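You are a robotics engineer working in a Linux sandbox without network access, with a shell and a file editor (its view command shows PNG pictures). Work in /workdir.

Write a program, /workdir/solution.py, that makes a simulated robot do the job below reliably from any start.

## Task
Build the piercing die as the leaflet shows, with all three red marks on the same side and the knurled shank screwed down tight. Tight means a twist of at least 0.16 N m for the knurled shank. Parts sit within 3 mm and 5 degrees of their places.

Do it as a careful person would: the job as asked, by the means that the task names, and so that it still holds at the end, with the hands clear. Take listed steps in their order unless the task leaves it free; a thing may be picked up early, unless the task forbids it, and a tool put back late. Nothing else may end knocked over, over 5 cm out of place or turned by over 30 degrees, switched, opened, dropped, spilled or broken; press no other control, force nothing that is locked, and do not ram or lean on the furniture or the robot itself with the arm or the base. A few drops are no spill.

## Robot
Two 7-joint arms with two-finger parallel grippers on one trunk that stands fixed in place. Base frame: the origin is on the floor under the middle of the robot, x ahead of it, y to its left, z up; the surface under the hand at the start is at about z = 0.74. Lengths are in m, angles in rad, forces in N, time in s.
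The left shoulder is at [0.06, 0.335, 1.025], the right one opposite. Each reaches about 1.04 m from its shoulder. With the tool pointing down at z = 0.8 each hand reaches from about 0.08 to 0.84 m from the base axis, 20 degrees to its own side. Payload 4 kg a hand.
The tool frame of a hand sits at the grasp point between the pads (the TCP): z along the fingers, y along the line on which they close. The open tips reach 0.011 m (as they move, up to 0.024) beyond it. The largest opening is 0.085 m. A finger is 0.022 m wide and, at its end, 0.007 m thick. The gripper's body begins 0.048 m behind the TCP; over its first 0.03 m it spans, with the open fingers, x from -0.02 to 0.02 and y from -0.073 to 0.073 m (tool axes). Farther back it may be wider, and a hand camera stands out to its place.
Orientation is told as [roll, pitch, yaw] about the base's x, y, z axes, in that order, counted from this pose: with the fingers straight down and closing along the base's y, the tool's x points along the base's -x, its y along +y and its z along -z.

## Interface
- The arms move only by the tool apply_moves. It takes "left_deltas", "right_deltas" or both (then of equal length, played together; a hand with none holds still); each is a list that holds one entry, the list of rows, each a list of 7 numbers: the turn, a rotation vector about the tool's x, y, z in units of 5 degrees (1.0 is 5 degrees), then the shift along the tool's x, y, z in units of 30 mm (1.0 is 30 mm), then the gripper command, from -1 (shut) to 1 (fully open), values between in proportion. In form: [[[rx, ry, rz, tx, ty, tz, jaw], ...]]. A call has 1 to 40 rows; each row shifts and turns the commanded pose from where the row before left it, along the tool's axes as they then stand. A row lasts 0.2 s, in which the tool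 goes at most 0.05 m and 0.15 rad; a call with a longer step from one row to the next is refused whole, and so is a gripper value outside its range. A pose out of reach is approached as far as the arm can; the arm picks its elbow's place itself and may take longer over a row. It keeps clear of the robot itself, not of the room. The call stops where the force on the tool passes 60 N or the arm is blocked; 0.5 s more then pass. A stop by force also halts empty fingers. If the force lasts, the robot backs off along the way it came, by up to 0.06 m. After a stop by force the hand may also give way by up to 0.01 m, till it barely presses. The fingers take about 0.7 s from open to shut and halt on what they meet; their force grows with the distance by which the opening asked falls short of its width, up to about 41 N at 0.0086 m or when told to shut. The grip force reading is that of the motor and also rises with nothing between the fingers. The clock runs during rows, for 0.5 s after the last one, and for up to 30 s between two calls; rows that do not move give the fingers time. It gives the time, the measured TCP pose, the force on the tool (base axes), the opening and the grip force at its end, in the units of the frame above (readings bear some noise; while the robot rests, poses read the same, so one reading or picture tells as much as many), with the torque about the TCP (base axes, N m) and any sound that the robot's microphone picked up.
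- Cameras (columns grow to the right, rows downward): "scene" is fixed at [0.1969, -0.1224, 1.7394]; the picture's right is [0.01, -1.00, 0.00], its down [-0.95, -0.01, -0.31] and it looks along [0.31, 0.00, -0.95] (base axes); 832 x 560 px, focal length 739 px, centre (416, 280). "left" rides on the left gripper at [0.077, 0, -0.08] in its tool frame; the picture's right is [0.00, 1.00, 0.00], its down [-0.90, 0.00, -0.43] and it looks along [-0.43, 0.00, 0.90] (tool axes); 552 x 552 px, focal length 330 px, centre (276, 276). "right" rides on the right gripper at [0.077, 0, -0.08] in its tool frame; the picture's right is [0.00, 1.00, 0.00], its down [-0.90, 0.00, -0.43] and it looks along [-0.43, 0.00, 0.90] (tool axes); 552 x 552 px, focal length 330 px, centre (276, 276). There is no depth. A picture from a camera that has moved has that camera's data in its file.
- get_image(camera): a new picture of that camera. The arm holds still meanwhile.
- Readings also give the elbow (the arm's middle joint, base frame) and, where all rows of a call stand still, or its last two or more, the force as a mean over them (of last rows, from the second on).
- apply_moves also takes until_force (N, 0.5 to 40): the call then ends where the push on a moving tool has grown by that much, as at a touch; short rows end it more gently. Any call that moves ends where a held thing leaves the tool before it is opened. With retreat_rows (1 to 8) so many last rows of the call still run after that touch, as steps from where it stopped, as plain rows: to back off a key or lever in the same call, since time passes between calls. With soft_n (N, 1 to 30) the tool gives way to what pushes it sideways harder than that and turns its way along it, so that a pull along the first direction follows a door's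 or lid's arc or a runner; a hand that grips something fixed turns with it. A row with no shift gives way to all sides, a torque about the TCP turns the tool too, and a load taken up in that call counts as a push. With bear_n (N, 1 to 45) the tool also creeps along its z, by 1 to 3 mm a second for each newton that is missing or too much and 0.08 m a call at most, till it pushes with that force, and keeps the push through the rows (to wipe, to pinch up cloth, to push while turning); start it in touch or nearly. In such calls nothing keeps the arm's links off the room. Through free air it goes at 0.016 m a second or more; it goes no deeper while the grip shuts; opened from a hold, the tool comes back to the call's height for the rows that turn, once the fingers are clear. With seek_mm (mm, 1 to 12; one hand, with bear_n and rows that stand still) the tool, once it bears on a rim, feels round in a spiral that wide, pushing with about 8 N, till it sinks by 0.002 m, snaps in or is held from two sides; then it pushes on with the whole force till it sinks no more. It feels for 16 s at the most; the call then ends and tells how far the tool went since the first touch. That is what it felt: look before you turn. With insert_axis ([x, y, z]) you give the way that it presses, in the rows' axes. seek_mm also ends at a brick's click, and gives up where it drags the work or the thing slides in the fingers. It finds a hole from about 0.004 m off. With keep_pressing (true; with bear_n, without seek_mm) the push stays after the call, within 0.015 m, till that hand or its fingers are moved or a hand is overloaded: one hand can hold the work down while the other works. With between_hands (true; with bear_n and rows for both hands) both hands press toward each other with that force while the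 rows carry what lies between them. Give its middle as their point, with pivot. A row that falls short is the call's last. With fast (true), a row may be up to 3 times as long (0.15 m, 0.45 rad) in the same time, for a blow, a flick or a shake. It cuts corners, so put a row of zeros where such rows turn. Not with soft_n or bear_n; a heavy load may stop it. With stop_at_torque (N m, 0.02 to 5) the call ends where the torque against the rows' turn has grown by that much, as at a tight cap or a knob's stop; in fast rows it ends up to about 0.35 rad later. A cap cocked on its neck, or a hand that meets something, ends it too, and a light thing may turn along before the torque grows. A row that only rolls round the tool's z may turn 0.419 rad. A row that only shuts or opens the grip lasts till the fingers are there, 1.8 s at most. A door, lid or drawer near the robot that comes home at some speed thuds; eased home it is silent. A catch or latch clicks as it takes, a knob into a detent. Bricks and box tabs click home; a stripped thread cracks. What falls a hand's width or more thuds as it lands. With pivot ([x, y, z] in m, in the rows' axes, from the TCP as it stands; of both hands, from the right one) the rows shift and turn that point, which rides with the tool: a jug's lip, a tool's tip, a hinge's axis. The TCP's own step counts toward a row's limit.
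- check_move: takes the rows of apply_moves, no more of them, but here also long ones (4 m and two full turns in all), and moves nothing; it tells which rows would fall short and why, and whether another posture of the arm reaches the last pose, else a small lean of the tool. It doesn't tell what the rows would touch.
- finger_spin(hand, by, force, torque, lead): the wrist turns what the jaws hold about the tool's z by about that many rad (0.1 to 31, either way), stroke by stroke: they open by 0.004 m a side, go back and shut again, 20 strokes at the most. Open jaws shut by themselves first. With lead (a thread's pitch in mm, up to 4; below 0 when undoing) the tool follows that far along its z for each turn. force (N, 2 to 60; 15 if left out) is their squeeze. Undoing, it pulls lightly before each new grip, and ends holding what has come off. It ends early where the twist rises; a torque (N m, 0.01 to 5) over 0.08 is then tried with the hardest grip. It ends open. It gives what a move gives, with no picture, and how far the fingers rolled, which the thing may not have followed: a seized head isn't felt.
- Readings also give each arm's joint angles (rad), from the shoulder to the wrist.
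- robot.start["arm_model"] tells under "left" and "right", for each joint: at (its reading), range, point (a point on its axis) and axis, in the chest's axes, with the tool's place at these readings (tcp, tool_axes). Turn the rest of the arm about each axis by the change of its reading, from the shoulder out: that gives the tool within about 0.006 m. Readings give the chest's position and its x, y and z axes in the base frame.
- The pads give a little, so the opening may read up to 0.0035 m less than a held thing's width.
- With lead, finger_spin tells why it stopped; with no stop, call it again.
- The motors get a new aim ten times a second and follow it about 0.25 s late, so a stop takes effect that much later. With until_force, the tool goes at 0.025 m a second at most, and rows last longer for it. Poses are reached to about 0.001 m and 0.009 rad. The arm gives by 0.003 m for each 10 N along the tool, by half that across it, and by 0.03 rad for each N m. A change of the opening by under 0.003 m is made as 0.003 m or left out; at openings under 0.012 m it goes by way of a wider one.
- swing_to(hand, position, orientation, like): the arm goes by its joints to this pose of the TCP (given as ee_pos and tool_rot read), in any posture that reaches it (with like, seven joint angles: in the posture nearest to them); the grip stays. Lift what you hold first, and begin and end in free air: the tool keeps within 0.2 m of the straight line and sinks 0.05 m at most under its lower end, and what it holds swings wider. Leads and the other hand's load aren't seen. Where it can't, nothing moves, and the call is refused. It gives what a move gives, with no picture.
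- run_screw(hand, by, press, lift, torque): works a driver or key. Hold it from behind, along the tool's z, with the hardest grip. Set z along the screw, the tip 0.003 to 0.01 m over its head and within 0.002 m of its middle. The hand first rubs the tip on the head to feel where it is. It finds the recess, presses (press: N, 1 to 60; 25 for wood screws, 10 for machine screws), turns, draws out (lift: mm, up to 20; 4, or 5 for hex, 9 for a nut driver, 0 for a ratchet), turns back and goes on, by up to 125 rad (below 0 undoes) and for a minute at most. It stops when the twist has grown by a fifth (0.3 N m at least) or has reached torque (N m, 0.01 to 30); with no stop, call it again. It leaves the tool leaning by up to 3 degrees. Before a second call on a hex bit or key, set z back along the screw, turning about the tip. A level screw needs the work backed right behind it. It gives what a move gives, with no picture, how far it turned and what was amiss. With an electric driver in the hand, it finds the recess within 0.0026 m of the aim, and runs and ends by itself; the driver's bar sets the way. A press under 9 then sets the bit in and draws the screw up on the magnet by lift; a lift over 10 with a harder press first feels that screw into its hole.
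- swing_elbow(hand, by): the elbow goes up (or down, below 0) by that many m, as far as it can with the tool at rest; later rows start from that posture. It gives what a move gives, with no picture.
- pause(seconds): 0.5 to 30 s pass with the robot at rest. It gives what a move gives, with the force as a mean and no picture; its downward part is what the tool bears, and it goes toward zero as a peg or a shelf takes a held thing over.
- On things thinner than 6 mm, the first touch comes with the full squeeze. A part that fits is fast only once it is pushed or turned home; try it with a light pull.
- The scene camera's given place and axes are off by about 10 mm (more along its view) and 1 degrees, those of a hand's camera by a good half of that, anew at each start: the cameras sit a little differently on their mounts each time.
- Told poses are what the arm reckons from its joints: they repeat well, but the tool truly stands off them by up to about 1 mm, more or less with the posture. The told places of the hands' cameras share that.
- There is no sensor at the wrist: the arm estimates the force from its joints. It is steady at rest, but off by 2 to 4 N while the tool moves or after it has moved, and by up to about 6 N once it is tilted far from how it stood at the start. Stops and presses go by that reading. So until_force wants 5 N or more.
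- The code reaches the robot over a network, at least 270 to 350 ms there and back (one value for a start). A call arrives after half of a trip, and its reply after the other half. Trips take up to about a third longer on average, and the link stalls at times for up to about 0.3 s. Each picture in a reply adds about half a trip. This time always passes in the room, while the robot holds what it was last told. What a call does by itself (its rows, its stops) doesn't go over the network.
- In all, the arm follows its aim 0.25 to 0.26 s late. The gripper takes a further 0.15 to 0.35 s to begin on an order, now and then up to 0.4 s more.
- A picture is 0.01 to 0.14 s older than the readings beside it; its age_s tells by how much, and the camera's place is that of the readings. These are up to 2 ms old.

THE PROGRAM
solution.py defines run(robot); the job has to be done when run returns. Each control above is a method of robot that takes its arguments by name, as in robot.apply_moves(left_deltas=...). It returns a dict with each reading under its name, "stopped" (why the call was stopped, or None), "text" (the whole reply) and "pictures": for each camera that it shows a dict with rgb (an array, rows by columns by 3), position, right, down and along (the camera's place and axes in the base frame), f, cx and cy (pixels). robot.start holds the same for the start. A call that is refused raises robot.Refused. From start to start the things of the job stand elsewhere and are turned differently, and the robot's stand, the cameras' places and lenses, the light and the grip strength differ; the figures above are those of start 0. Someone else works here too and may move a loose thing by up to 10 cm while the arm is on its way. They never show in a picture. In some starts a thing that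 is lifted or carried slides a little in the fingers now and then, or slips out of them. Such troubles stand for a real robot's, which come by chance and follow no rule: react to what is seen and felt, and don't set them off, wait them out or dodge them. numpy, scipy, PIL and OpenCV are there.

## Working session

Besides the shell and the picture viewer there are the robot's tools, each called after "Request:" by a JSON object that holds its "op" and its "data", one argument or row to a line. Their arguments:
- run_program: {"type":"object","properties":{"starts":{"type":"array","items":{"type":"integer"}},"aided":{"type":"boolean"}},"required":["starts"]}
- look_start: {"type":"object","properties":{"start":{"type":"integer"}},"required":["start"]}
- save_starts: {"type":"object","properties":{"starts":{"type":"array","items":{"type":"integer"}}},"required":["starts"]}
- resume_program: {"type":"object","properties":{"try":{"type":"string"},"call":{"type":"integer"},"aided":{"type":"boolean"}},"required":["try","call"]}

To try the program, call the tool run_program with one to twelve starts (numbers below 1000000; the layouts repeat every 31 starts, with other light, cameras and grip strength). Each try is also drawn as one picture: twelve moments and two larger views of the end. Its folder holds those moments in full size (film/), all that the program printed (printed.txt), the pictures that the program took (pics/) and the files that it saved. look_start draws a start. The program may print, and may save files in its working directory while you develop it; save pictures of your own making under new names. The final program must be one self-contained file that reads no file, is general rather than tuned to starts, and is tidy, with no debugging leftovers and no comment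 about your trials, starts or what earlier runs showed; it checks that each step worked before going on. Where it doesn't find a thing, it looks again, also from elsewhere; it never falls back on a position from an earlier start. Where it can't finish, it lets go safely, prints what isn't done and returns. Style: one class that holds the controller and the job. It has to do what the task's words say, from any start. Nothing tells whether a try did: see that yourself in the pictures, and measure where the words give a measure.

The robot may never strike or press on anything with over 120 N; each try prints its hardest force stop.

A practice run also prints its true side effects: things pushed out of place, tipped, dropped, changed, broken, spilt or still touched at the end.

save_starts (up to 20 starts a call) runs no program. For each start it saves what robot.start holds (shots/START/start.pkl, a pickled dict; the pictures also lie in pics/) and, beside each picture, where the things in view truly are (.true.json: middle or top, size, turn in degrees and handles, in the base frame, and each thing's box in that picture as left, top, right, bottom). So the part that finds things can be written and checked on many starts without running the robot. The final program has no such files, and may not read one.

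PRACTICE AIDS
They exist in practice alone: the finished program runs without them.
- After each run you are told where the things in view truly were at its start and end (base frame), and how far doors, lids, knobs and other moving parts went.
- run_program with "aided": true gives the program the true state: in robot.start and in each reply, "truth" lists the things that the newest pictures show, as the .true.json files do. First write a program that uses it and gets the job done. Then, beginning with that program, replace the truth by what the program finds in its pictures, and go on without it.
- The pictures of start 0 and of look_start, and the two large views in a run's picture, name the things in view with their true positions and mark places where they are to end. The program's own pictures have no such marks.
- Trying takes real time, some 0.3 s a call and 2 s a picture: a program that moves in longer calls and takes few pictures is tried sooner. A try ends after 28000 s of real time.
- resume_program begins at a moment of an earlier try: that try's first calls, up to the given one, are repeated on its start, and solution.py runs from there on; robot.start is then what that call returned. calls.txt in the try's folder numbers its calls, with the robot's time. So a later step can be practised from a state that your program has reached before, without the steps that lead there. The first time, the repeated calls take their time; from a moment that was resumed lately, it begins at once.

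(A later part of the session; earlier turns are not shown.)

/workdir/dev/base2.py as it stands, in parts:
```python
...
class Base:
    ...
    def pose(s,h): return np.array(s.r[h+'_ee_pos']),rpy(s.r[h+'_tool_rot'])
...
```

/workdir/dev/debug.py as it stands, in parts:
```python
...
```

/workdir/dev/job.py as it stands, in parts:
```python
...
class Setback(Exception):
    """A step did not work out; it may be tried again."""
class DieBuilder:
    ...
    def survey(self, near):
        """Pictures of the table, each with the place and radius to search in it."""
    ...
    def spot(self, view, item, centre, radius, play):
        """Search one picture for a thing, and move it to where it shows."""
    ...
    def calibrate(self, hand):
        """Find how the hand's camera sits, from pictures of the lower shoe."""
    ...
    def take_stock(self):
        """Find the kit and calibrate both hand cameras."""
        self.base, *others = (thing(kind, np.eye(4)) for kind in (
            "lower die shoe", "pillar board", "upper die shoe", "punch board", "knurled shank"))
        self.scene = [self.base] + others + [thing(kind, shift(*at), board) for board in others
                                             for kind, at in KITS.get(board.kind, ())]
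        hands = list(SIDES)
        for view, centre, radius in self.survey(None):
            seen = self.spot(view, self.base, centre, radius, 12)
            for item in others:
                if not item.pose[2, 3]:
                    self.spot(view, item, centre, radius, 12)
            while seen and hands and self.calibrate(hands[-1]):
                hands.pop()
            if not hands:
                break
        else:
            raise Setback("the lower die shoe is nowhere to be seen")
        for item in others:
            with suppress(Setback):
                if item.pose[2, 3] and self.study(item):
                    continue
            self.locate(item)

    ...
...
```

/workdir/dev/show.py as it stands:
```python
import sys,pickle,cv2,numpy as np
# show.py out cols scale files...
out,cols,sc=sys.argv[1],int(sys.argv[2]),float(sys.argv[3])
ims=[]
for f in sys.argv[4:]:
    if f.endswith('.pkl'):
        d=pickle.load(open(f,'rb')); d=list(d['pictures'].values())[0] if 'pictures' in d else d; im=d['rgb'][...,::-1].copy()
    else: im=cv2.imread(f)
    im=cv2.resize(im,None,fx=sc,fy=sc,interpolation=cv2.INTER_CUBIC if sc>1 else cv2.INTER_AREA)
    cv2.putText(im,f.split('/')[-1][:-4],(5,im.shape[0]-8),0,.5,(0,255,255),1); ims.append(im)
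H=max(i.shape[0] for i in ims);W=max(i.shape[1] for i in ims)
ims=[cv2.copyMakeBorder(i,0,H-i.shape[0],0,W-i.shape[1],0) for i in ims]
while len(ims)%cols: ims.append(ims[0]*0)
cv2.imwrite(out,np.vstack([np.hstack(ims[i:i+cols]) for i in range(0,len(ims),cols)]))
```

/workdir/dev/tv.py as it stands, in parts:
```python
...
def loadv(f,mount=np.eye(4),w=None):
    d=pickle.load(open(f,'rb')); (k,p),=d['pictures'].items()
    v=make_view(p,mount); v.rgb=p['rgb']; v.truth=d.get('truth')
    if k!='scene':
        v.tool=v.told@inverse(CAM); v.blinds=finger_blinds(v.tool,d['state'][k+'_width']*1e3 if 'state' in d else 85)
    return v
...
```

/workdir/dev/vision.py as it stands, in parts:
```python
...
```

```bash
        frame = tool @ shift(z=tip_length(self.width) - GRIP_DEPTHS[part.kind] / 2)
        expected, fits = inverse(frame) @ part.pose, []
        for x, z, pitch in itertools.product((0, -4, 4), (0, 4, 8, -4), (0, -0.15, 0.15, -0.4, 0.4)):
            part.pose = frame @ nudge([x, 0, z, 0, pitch, 0]) @ expected
            spread = (3, 0.5, 3, 0.1, 0.1, 0.02) if fits else (0.7, 0.3, 0.3, 0.004, 0.01, 0.004)
            fits.append((refine([view], [part], self.scene, spread, frame), part.pose))
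            if fits[0][0] > 0.85:
                break
        quality, part.pose = max(fits, key=lambda fit: fit[0] + 0.08 * (fit is fits[0]))
        self.held.pose = inverse(tool) @ part.pose

    def tool_for(self, goal):
        """The nearest tool pose that brings the held part to the goal."""
        part = self.held.part
        if part.shape.round:
            goal = min(like_poses(part.kind, goal, 1), key=lambda pose: tilt_of(inverse(pose) @ part.pose))
            goal = goal @ turn(z=yaw_of(inverse(goal) @ part.pose))
        return goal @ inverse(self.held.pose)

    def sight_die(self, view, carrier):
        """Correct the poses of the die and of its plate that takes the next part."""
        return self.track([view], self.base) and (
            carrier is self.base or self.track([view], carrier, (1, 1, 0, 0, 0, 0.02)))

    def line_up(self, seat):
        """Bring the held part squarely over its seat, by pictures that show both."""
        hover = shift(z=seat.depth + 10)
        for _ in range(4):
            view = self.look()
            self.measure_held(view)
            if not seat.hidden and not self.sight_die(view, seat.carrier):
                self.locate(self.base)
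            goal = hover @ self.tool_for(seat.carrier.pose @ seat.at)
            error = inverse(self.tool) @ goal
            if norm(error[:3, 3]) < 6 and norm(rotation_of(error)) < 0.05:
                return
            self.travel(goal)
        raise Setback(f"the {self.held.part.kind} cannot be lined up with its seat")

    def insert(self, seat):
        """Lower the held part until it is home, lifting and looking again where it catches."""
        def short():
            return (self.tool - home)[2, 3]

        for x, y in POKES:
            self.line_up(seat)
            home = shift(x, y) @ self.tool_for(seat.carrier.pose @ seat.at)
            self.move([shift(z=seat.depth + 4) @ home], step=5)
            self.move([shift(z=-2) @ home], step=4, until_force=8)
            if seat.slack + 1.5 < short() < seat.depth - 3:
                self.move([shift(z=-8) @ home], step=3, until_force=25)
            if short() < seat.slack + 1.5:
                return
            self.move([shift(z=seat.depth + 10) @ home], step=8)
        raise Setback(f"the {self.held.part.kind} does not go into its seat")

    def standing_proud(self, view, part, seat):
        """How far the part stands above its seat, or None if it is not in it."""
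        fits = []
        for height in np.arange(0, seat.depth + 1, 2.0):
            part.pose = seat.carrier.pose @ seat.at @ shift(z=height)
            play = 0.2 if part.shape.round else 1.5
            quality = refine([view], [part], self.scene, (play, play, 0.7, 0, 0, 0.02 * play),
                             reaches=(4, 2.5, 1.5))
            fits.append((quality + 0.08 * (not fits), part.pose))
            if fits[0][0] > 0.93:
                break
        quality, part.pose = max(fits, key=lambda fit: fit[0])
        return (part.pose - seat.carrier.pose @ seat.at)[2, 3] if quality > 0.7 else None

    def press(self, part):
        """Push a part that stands proud down with the finger tips."""
        opening = 23.0 if part.kind in ("die spring", "guide bush") else 0.0
        top = apply(part.pose, UP * (part.shape.height + tip_length(opening)))
        arm = posture_of(self.hand, self.tool)
        self.travel(tool_at(*top + 6 * UP, 0, 0, arm.bearing + arm.roll + np.pi), opening)
        self.rise(-SEATS[part.kind].depth - 12, step=3, until_force=25)
        self.rise(HOVER)

    def check_seated(self, part, seat):
        for _ in range(3):
            view = self.look()
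            self.sight_die(view, seat.carrier)
            proud = self.standing_proud(view, part, seat)
            if proud is None:
                self.look_at(middle(part), self.chance.uniform(-1.5, 1.5), 80, hand=self.hand)
            elif proud > 2:
                self.press(part)
            else:
                part.pose, part.carrier = shift(z=-proud) @ part.pose, seat.carrier
                return
        self.locate(part)
        raise Setback(f"the {part.kind} is not in its seat")

    def install(self, part, seat):
        """Take a part to its seat, starting over where that fails."""
        for tries_left in reversed(range(8)):
            try:
                plan = self.plan(part, shift(z=seat.slack) @ seat.carrier.pose @ seat.at)
                if not plan:
                    raise Setback(f"no grip brings the {part.kind} to its seat")
                place = inverse(seat.carrier.pose) @ plan.place
                if seat.hidden:
                    view = self.look_at(middle(self.base), distance=170, hand=plan.hand)
                    if not self.track([view], self.base):
                        self.locate(self.base)
                self.take(part, plan)
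                self.travel(shift(z=seat.depth - seat.slack + 12) @ seat.carrier.pose @ place)
                self.insert(seat)
                self.let_go()
                self.rise(max(HOVER, seat.depth - part.shape.height + 25))
                return self.check_seated(part, seat)
            except Setback as setback:
                print(f"Trying again: {setback}.")
                if self.held:
                    self.let_go()
                    self.locate(part)
                if not tries_left:
                    raise

    def tighten(self, shank):
        """Screw the shank down until the twist rises to the torque."""
        top = shank.shape.height - GRIP_DEPTHS[shank.kind] + tip_length(28)
        point = apply(shank.pose, UP * top)
        tools = {hand: tool_at(*point, 0, 0, np.pi) for hand in SIDES}
        self.use(min(SIDES, key=lambda hand: posture_of(hand, tools[hand]).stretch))
        self.travel(shift(z=30) @ tools[self.hand], 45)
        self.sight_die(self.look(), shank.carrier)
        self.move([tool_at(*apply(shank.pose, UP * top), 0, 0, np.pi)], step=5, until_force=10)
        for _ in range(5):
            self.reading = self.robot.finger_spin(hand=self.hand, by=31, force=15, torque=TORQUE,
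                                                  lead=THREAD_PITCH)
            if self.reading["stopped"]:
                break
        self.aims[self.hand] = self.tool
        self.rise(35)
        roll = SIDES[self.hand] * self.reading[self.hand + "_joint angles"][6]
        self.move([self.aim @ turn(z=-roll * share) for share in (0.5, 1)])
        self.look()

    def build(self):
        self.unfold()
        self.take_stock()
        self.built = [self.base]
        for kind, spec in SEATS.items():
            carrier = next(item for item in self.built if item.kind == spec.on)
            for x, y in spec.places:
                part = next(item for item in without(self.scene, *self.built) if item.kind == kind)
                self.install(part, Record(carrier=carrier, at=shift(x, y, spec.foot), **vars(spec)))
                self.built.append(part)
        self.tighten(self.built[-1])
        self.park()


def run(robot):
    DieBuilder(robot).build()
E
python - <<'E'
s=open('/workdir/dev/vision.py').read()
s=s.replace('import itertools\n','import itertools\nfrom contextlib import suppress\n')
s=s.replace('''

# ---------------------------------------------------------------- geometry''','''

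def seat_on(on, places, foot, depth, slack=0, hidden=False):
    """Where a part's foot belongs on its carrier, how far it is guided on its way down,
    how much of that it drops by itself, and whether it hides the die from the camera."""
    return Record(on=on, places=places, foot=foot, depth=depth, slack=slack, hidden=hidden)


# The leaflet's steps in their order.
SEATS = {
    "die block": seat_on("lower die shoe", [(0, 0)], 22, 6),
    "die insert": seat_on("die block", PUNCH_PLACES, 0, 20, slack=11),
    "guide pillar": seat_on("lower die shoe", PILLAR_PLACES, 6, 22),
    "die spring": seat_on("lower die shoe", PILLAR_PLACES, 28, 102),
    "upper die shoe": seat_on("lower die shoe", [(0, 0)], 86, 44, hidden=True),
    "guide bush": seat_on("lower die shoe", PILLAR_PLACES, 88, 42),
    "piercing punch": seat_on("upper die shoe", PUNCH_PLACES, -22, 42),
    "knurled shank": seat_on("upper die shoe", [(0, 0)], 18, 2),
}
GRIP_DEPTHS = {"die block": 12, "die insert": 10, "guide pillar": 25, "die spring": 18,
               "upper die shoe": 20, "guide bush": 9, "piercing punch": 9, "knurled shank": 20}
REST_HEIGHT = 20
THREAD_PITCH, THREAD_LENGTH, TORQUE = 1.5, 6, 0.24

SIDES = {"left": 1, "right": -1}
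SHOULDER, UPPER_ARM, FOREARM, WRIST_TO_TOOL = (60, 335, 1025), 421, 314, 309.5
OPEN, HOVER = 85.0, 45.0
LEVEL = (3, 3, 0, 0, 0, 0.04)
POKES = [(0, 0), (0, 0), (1.5, 0), (-1.5, 0), (0, 1.5), (0, -1.5)]
CALIBRATION_VIEWS = [(-1.5, 170, (0, 0)), (-0.5, 110, (0, 25)), (0.4, 170, (40, -50)),
                     (1.6, 110, (10, 0))]


# ---------------------------------------------------------------- geometry''')
open('/workdir/dev/vision.py','w').write(s)
E
cat > dev/debug.py <<'E'


# ======================= DEV ONLY =======================
import pickle as _pk, time as _tm, copy as _cp, traceback as _tb, builtins as _bi
_LOG = []
def _log(*a):
    _LOG.append(' '.join(str(x) for x in a))
    with open('log.txt', 'a') as f: f.write(_LOG[-1] + '\n')
def print(*a): _log('PRINT', *a); _bi.print(*a)
def _ps(it):
    return '%s t%.1f y%.1f' % (np.round(middle(it), 1), np.degrees(tilt_of(it.pose)), np.degrees(yaw_of(it.pose)))
class _Robot:
    def __init__(s, r): s.r = r; s.start = r.start; s.Refused = r.Refused; s.n = 0; s.trace = []; s.truth = []; s.job = None; s.keep('start', {}, r.start)
    def keep(s, name, kw, r):
        q = dict(r); q['pictures'] = {k: {a: b for a, b in p.items() if a != 'rgb'} for k, p in r.get('pictures', {}).items()}
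        st = None
        if name == 'get_image':
            st = _cp.deepcopy({k: v for k, v in vars(s.job).items() if k != 'robot'})
        s.trace.append((name, kw, q, st))
    def __getattr__(s, name):
        def call(**kw):
            try: r = getattr(s.r, name)(**kw)
            except s.Refused as e:
                _log('   REFUSED', name, e); s.trace.append((name, kw, str(e), None)); raise
            s.n += 1; s.keep(name, kw, r)
            if name == 'get_image':
                s.truth = r.get('truth') or []; _log('   pic', s.n, kw['camera'], 'trace', len(s.trace) - 1)
            elif name == 'check_move':
                if 'short' in r['text']: _log('   check', r['text'][:200])
            elif r['stopped'] or name != 'apply_moves' or 'until_force' in kw or 'sound' in r['text']:
                h = s.job.hand
                ex = [l[:160] for l in r['text'].split('\n') if not l.startswith(('left', 'right', 'chest', 't:'))]
                _log('   #%d t%.0f' % (s.n, r['t']), name, {k: v for k, v in kw.items() if 'delta' not in k}, h, r[h + '_ee_pos'], 'F', r[h + '_wrist_force'], 'w', r[h + '_width'], ex or '')
            return r
        return call
def _near(job, it):
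    T = [t for t in job.robot.truth if t['name'] == it.kind]
    if not T: return ''
    t = min(T, key=lambda t: norm(np.multiply(t['centre'], 1e3) - middle(it)))
    return 'ERR %s t%s y%s' % (np.round(middle(it) - np.multiply(t['centre'], 1e3), 1), t['tilt'], t['yaw'] + 90)
_Q = []
_refine, _search, _fit_mount = refine, search, fit_mount
def refine(*a, **k):
    q = _refine(*a, **k); _Q.append(round(float(q), 2)); return q
def search(*a, **k):
    n = len(_Q); r = _search(*a, **k); del _Q[n:]; _Q.append(round(float(r[0]), 2)); return r
def fit_mount(*a, **k):
    r = _fit_mount(*a, **k); _log('  mount', np.round(r.mount[:3, 3], 1), np.round(rotation_of(r.mount) * 1e3, 1), np.round(r.pose[:3, 3], 1), '%.4f misfit %.2f' % (yaw_of(r.pose), r.misfit)); return r
def _wrap(name, fmt):
    f = getattr(DieBuilder, name, None)
    if f is None: return
    def g(s, *a, **k):
        n = len(_Q); t = _tm.process_time(); old = s.held and s.held.pose
        r = f(s, *a, **k)
        q = _Q[n:]
        _log(' ', name, fmt(s, a, r, old), 'q', q if len(q) < 4 else [q[0], 'max', max(q), len(q)], '%.1fs' % (_tm.process_time() - t)); return r
    setattr(DieBuilder, name, g)
def _d(p): return '%s %s' % (np.round(p[:3, 3], 1), np.round(np.degrees(rotation_of(p)), 1))
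_wrap('spot', lambda s, a, r, o: '%s %s %s %s' % (a[1].kind, r, _ps(a[1]), _near(s, a[1])))
_wrap('track', lambda s, a, r, o: '%s %s %s %s' % (a[1].kind, r, _ps(a[1]), _near(s, a[1])))
_wrap('measure_held', lambda s, a, r, o: '%s foot moved %s turned %s %s' % (r, np.round((s.held.pose - o)[:3, 3], 1), np.round(np.degrees(rotation_of(s.held.pose @ inverse(o))), 1), _near(s, s.held.part)))
_wrap('standing_proud', lambda s, a, r, o: '%s %s off %s %s' % (a[1].kind, r if r is None else round(r, 1), _d(inverse(a[2].carrier.pose @ a[2].at) @ a[1].pose), _near(s, a[1])))
def _pl(s, a, r, o):
    if not r: return '%s None' % a[0].kind
    f = lambda t: 'lean %.0f roll %.1f str %.0f bend %.1f' % (lambda p: (np.degrees(p.lean), p.roll, p.stretch, p.bend))(posture_of(r.hand, t))
    return '== %s t%.0f %s cost %.2f grip %.2f w%.0f/%.0f | %s | %s' % (a[0].kind, s.reading['t'], r.hand, r.cost, r.grip.cost, r.grip.width, r.grip.opening, f(r.pick), f(r.place))
_wrap('plan', _pl)
def run(robot):
    r = _Robot(robot); r.job = DieBuilder(r)
    try: r.job.build()
    except Exception:
        _log(_tb.format_exc()); _bi.print(_tb.format_exc()[-500:])
    _log('END t', r.job.reading['t'], 'cpu %.0f' % _tm.process_time())
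    _pk.dump(r.trace, open('trace.pkl', 'wb'))
E
cat > dev/build.sh <<'E'
#!/bin/sh
# build.sh [final]
cd /workdir
cat dev/vision.py dev/job.py > dev/sol.py
if [ "$1" = final ]; then cp dev/sol.py solution.py; else cat dev/sol.py dev/debug.py > solution.py; fi
python -c "import ast;ast.parse(open('solution.py').read())" && wc -l solution.py
E
chmod +x dev/build.sh; dev/build.sh; sed -i 's/from vision import/from sol import/' dev/tv.py
cat > dev/t4.py <<'E'
from tv import *
import sol
class Fake:
    class Refused(Exception): pass
    def __init__(s,st): s.start=st
    def check_move(s,**k): return {'text':'ok'}
for s in map(int,sys.argv[1:]):
    st=pickle.load(open(f'shots/{s}/start.pkl','rb')); j=DieBuilder(Fake(st))
    j.base,*others=(thing(k,np.eye(4)) for k in("lower die shoe", "pillar board", "upper die shoe", "punch board", "knurled shank"))
    j.scene=[j.base]+others+[thing(kind, shift(*at), board) for board in others for kind, at in KITS.get(board.kind, ())]
    v=loadv(f'runs/007_start{s}/scene.pkl')
    for it in [j.base]+others:
        t=time.time(); r=j.spot(v,it,(560,0),640,12); print(s,it.kind,r,np.round(middle(it)),'%.0f %.0f %.1fs'%(np.degrees(tilt_of(it.pose)),np.degrees(yaw_of(it.pose)),time.time()-t))
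        if tilt_of(it.pose)<.1: j.put(it,shift(*it.pose[:2,3],760 if 'upper' in it.kind else 740)@turn(z=yaw_of(it.pose)))
        else: it.pose[2,3]=740-underside(it.shape,tilt_of(it.pose))
    j.built=[j.base]
    for kind,spec in SEATS.items():
        c=next(i for i in j.built if i.kind==spec.on)
        for n,(x,y) in enumerate(spec.places):
            part=next(i for i in without(j.scene,*j.built) if i.kind==kind)
            t=time.time(); r=j.plan(part,shift(z=spec.slack)@c.pose@shift(x,y,spec.foot))
            f = lambda t: 'lean %.0f roll %.1f str %.0f bend %.1f' % (lambda p: (np.degrees(p.lean), p.roll, p.stretch, p.bend))(posture_of(r.hand, t))
            if n==len(spec.places)-1 or not r: print('  ',kind,r and '%s cost %.2f grip %.2f w%.0f/%.0f | %s | %s' % (r.hand, r.cost, r.grip.cost, r.grip.width, r.grip.opening, f(r.pick), f(r.place)),'%.1fs'%(time.time()-t))
            part.pose=c.pose@shift(x,y,spec.foot); part.carrier=c; j.built.append(part)
E
python dev/t4.py 25 6 1 23
```

```text
1275 solution.py
25 lower die shoe True [699. -53. 747.] 1 -0 1.0s
25 pillar board True [719. 179. 742.] 1 -26 3.8s
25 upper die shoe True [869. -30. 765.] 1 3 1.7s
25 punch board True [ 741. -323.  741.] 1 -2 4.2s
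25 knurled shank True [ 498. -252.  762.] 1 1 2.2s
   die block right cost 0.44 grip 0.00 w54/74 | lean 0 roll -0.1 str 641 bend 1.1 | lean 0 roll -0.4 str 703 bend 1.3 0.0s
   die insert right cost 0.59 grip 0.00 w13/33 | lean 0 roll -0.0 str 701 bend 1.3 | lean 0 roll -0.4 str 690 bend 1.3 0.1s
   guide pillar left cost 0.82 grip 0.00 w20/40 | lean 10 roll -0.1 str 683 bend 1.1 | lean 10 roll -0.1 str 671 bend 1.1 0.2s
   die spring left cost 0.90 grip 0.00 w33/53 | lean 10 roll 0.1 str 586 bend 0.8 | lean 10 roll -0.1 str 669 bend 1.1 0.1s
   upper die shoe right cost 4.08 grip 1.44 w57/77 | lean 29 roll 1.2 str 714 bend 0.8 | lean 29 roll 1.1 str 553 bend 0.4 0.0s
   guide bush left cost 1.54 grip 0.52 w35/55 | lean 5 roll -0.1 str 642 bend 1.0 | lean 5 roll -0.1 str 705 bend 1.4 0.1s
   piercing punch right cost 1.61 grip 0.52 w13/33 | lean 10 roll -0.0 str 693 bend 1.1 | lean 10 roll -0.5 str 650 bend 1.1 0.1s
   knurled shank right cost 0.50 grip 0.00 w28/48 | lean 5 roll 0.1 str 427 bend 0.5 | lean 5 roll 0.1 str 697 bend 1.4 0.1s
6 lower die shoe True [668. 100. 750.] 0 -0 1.3s
6 pillar board True [623. 336. 742.] 1 2 3.3s
6 upper die shoe True [826. 122. 762.] 1 -8 2.4s
6 punch board True [ 678. -131.  742.] 1 -6 3.3s
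6 knurled shank True [845. -19. 763.] 1 0 6.1s
   die block left cost 0.77 grip 0.00 w54/74 | lean 0 roll 0.5 str 707 bend 1.4 | lean 0 roll 0.4 str 656 bend 1.1 0.0s
   die insert right cost 1.26 grip 0.00 w13/33 | lean 5 roll -0.1 str 632 bend 1.0 | lean 5 roll -0.7 str 717 bend 1.4 0.1s
   guide pillar left cost 0.10 grip 0.00 w20/40 | lean 0 roll -0.1 str 618 bend 1.1 | lean 0 roll 0.0 str 649 bend 1.2 0.2s
   die spring left cost 0.10 grip 0.00 w33/53 | lean 0 roll -0.1 str 546 bend 0.9 | lean 0 roll 0.0 str 642 bend 1.2 0.1s
   upper die shoe left cost 2.92 grip 1.24 w57/77 | lean 15 roll -1.4 str 717 bend 1.1 | lean 15 roll -1.2 str 583 bend 0.7 0.0s
   guide bush left cost 0.40 grip 0.00 w35/55 | lean 0 roll -0.1 str 538 bend 0.8 | lean 0 roll 0.0 str 650 bend 1.2 0.0s
   piercing punch right cost 2.04 grip 0.52 w13/33 | lean 10 roll -0.1 str 650 bend 1.0 | lean 10 roll -0.7 str 706 bend 1.3 0.1s
   knurled shank right cost 2.27 grip 0.00 w28/48 | lean 30 roll -0.1 str 687 bend 0.7 | lean 30 roll 0.2 str 607 bend 0.6 0.1s
1 lower die shoe False [ 0.  0. 14.] 0 0 2.3s
1 pillar board False [ 0.  0. 10.] 0 0 3.6s
1 upper die shoe False [ 0.  0. 10.] 0 0 4.7s
1 punch board False [ 0.  0. 12.] 0 0 4.2s
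1 knurled shank True [533. -67. 766.] 43 -120 11.3s
   die block None 0.3s
   die insert None 3.1s
   die insert None 3.3s
   die insert None 3.3s
   guide pillar left cost 0.10 grip 0.00 w20/40 | lean 0 roll 0.1 str 306 bend 0.6 | lean 0 roll -0.0 str 315 bend 0.6 0.2s
   die spring right cost 0.15 grip 0.00 w33/53 | lean 0 roll 1.0 str 308 bend 0.4 | lean 0 roll 0.1 str 422 bend 0.7 0.1s
   upper die shoe None 0.8s
   guide bush right cost 1.02 grip 0.15 w35/55 | lean 0 roll 1.1 str 427 bend 0.6 | lean 0 roll 0.1 str 439 bend 0.8 0.2s
   piercing punch right cost 0.44 grip 0.00 w13/33 | lean 0 roll -1.3 str 324 bend 0.4 | lean 0 roll 1.3 str 377 bend 0.7 0.1s
   knurled shank right cost 1.50 grip 0.00 w28/48 | lean 43 roll 0.1 str 361 bend 0.6 | lean 0 roll 0.1 str 390 bend 0.8 0.1s
23 lower die shoe True [530.  91. 770.] 1 -0 1.0s
23 pillar board True [505. 321. 760.] 1 29 3.8s
23 upper die shoe True [688. 130. 779.] 0 -5 2.3s
23 punch board True [ 590. -166.  765.] 1 -29 4.0s
23 knurled shank True [ 484. -134.  766.] 39 153 4.2s
   die block right cost 0.43 grip 0.00 w54/74 | lean 0 roll 0.6 str 572 bend 0.9 | lean 0 roll 0.8 str 639 bend 1.1 0.0s
   die insert right cost 0.47 grip 0.00 w13/33 | lean 0 roll 0.0 str 556 bend 0.9 | lean 0 roll -0.8 str 629 bend 1.1 0.1s
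   guide pillar left cost 0.10 grip 0.00 w20/40 | lean 0 roll 0.1 str 470 bend 0.8 | lean 0 roll 0.1 str 526 bend 0.9 0.2s
   die spring left cost 0.10 grip 0.00 w33/53 | lean 0 roll -0.1 str 467 bend 0.7 | lean 0 roll 0.1 str 516 bend 0.8 0.1s
   upper die shoe left cost 0.22 grip 0.00 w54/74 | lean 0 roll -1.3 str 664 bend 1.1 | lean 0 roll -1.1 str 546 bend 0.9 0.0s
   guide bush left cost 0.40 grip 0.00 w35/55 | lean 0 roll -0.1 str 392 bend 0.5 | lean 0 roll 0.1 str 527 bend 0.9 0.0s
   piercing punch right cost 0.47 grip 0.00 w13/33 | lean 0 roll 0.1 str 593 bend 1.0 | lean 0 roll -0.8 str 641 bend 1.2 0.0s
   knurled shank right cost 1.53 grip 0.00 w28/48 | lean 39 roll -0.1 str 389 bend 0.7 | lean 0 roll 0.0 str 662 bend 1.3 0.1s
```

```bash
cd /workdir && python dev/show.py dev/a.png 2 1.0 runs/007_start1/scene.pkl runs/007_start1/right3.pkl && python - <<'E'
import sys; sys.path.insert(0,'dev')
from tv import *
for s in(1,25):
  for n in('scene','right3','left0'):
    v=loadv(f'runs/007_start{s}/{n}.pkl'); print(s,n,np.round(v.pose[:3,3]),np.round(v.pose[:3,2],2),v.lens[0,0],np.median(v.colour[...,0]),np.median(v.lab[...,0]))
E
```

```text
1 scene [ 150. -760. 1719.] [ 0.33  0.61 -0.72] 769.3 0.03838896 42.0166
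1 right3 [ 605.   25. 1071.] [-0.22 -0.1  -0.97] 330.0 0.3678509 42.74292
1 left0 [ 576.  249. 1078.] [-0.43 -0.   -0.9 ] 330.0 0.22776604 43.530273
25 scene [ 361.  -35. 1670.] [ 0.39 -0.01 -0.92] 723.4 0.5762528 44.86084
25 right3 [ 604.   24. 1072.] [-0.22 -0.1  -0.97] 330.0 0.48340508 43.164062
25 left0 [ 578.  249. 1078.] [-0.43  0.   -0.9 ] 330.0 0.35331467 45.36133
```

View /workdir/dev/a.png

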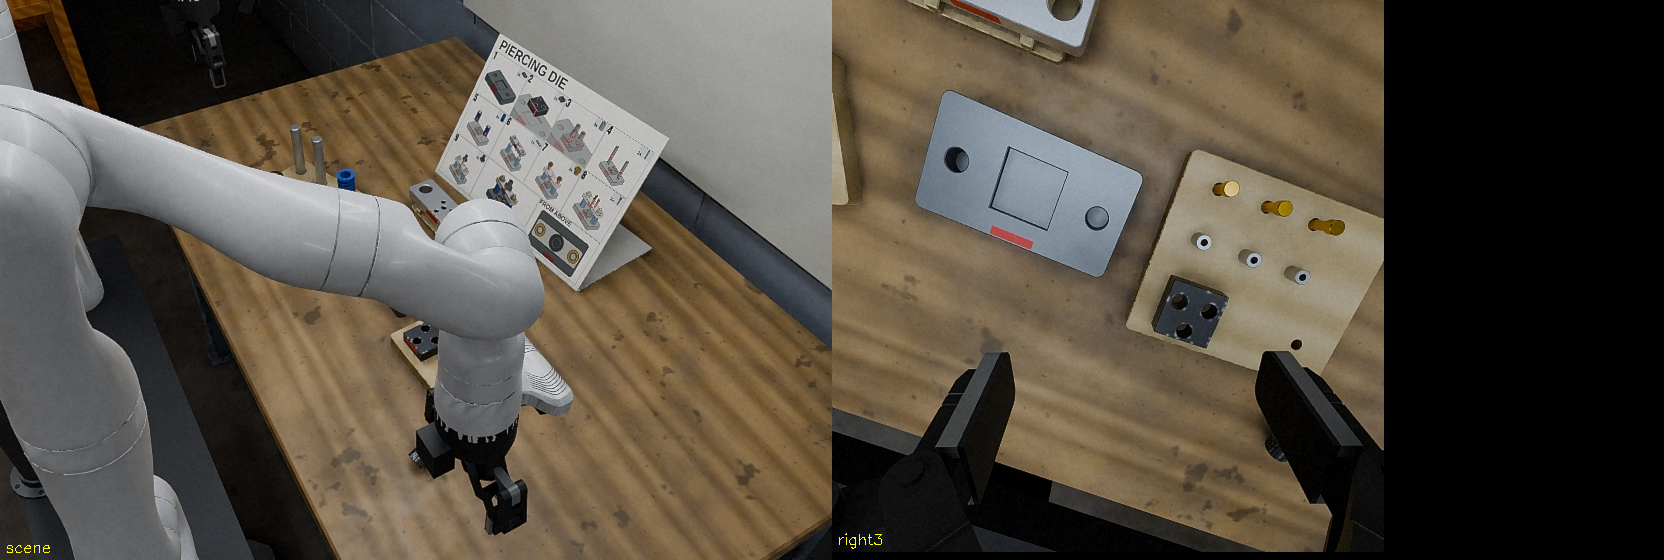

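```bash
cd /workdir && python - <<'E'
s=open('dev/job.py').read()
a=s.index('        hands = list(SIDES)\n'); b=s.index('        for item in others:\n            with suppress')
s=s[:a]+'''        missing = [self.base] + others
        for view, centre, radius in self.survey(None):
            missing = [item for item in missing if not self.spot(view, item, centre, radius, 12)]
            if not missing:
                break
        for hand in ("right", "left"):
            views = self.survey(None)
            while not (self.base.pose[2, 3] and self.calibrate(hand)):
                if not any(self.spot(view, self.base, *area, 12) for view, *area in views):
                    raise Setback("the lower die shoe is nowhere to be seen")
'''+s[b:]
open('dev/job.py','w').write(s)
E
dev/build.sh
```

```text
1273 solution.py
```

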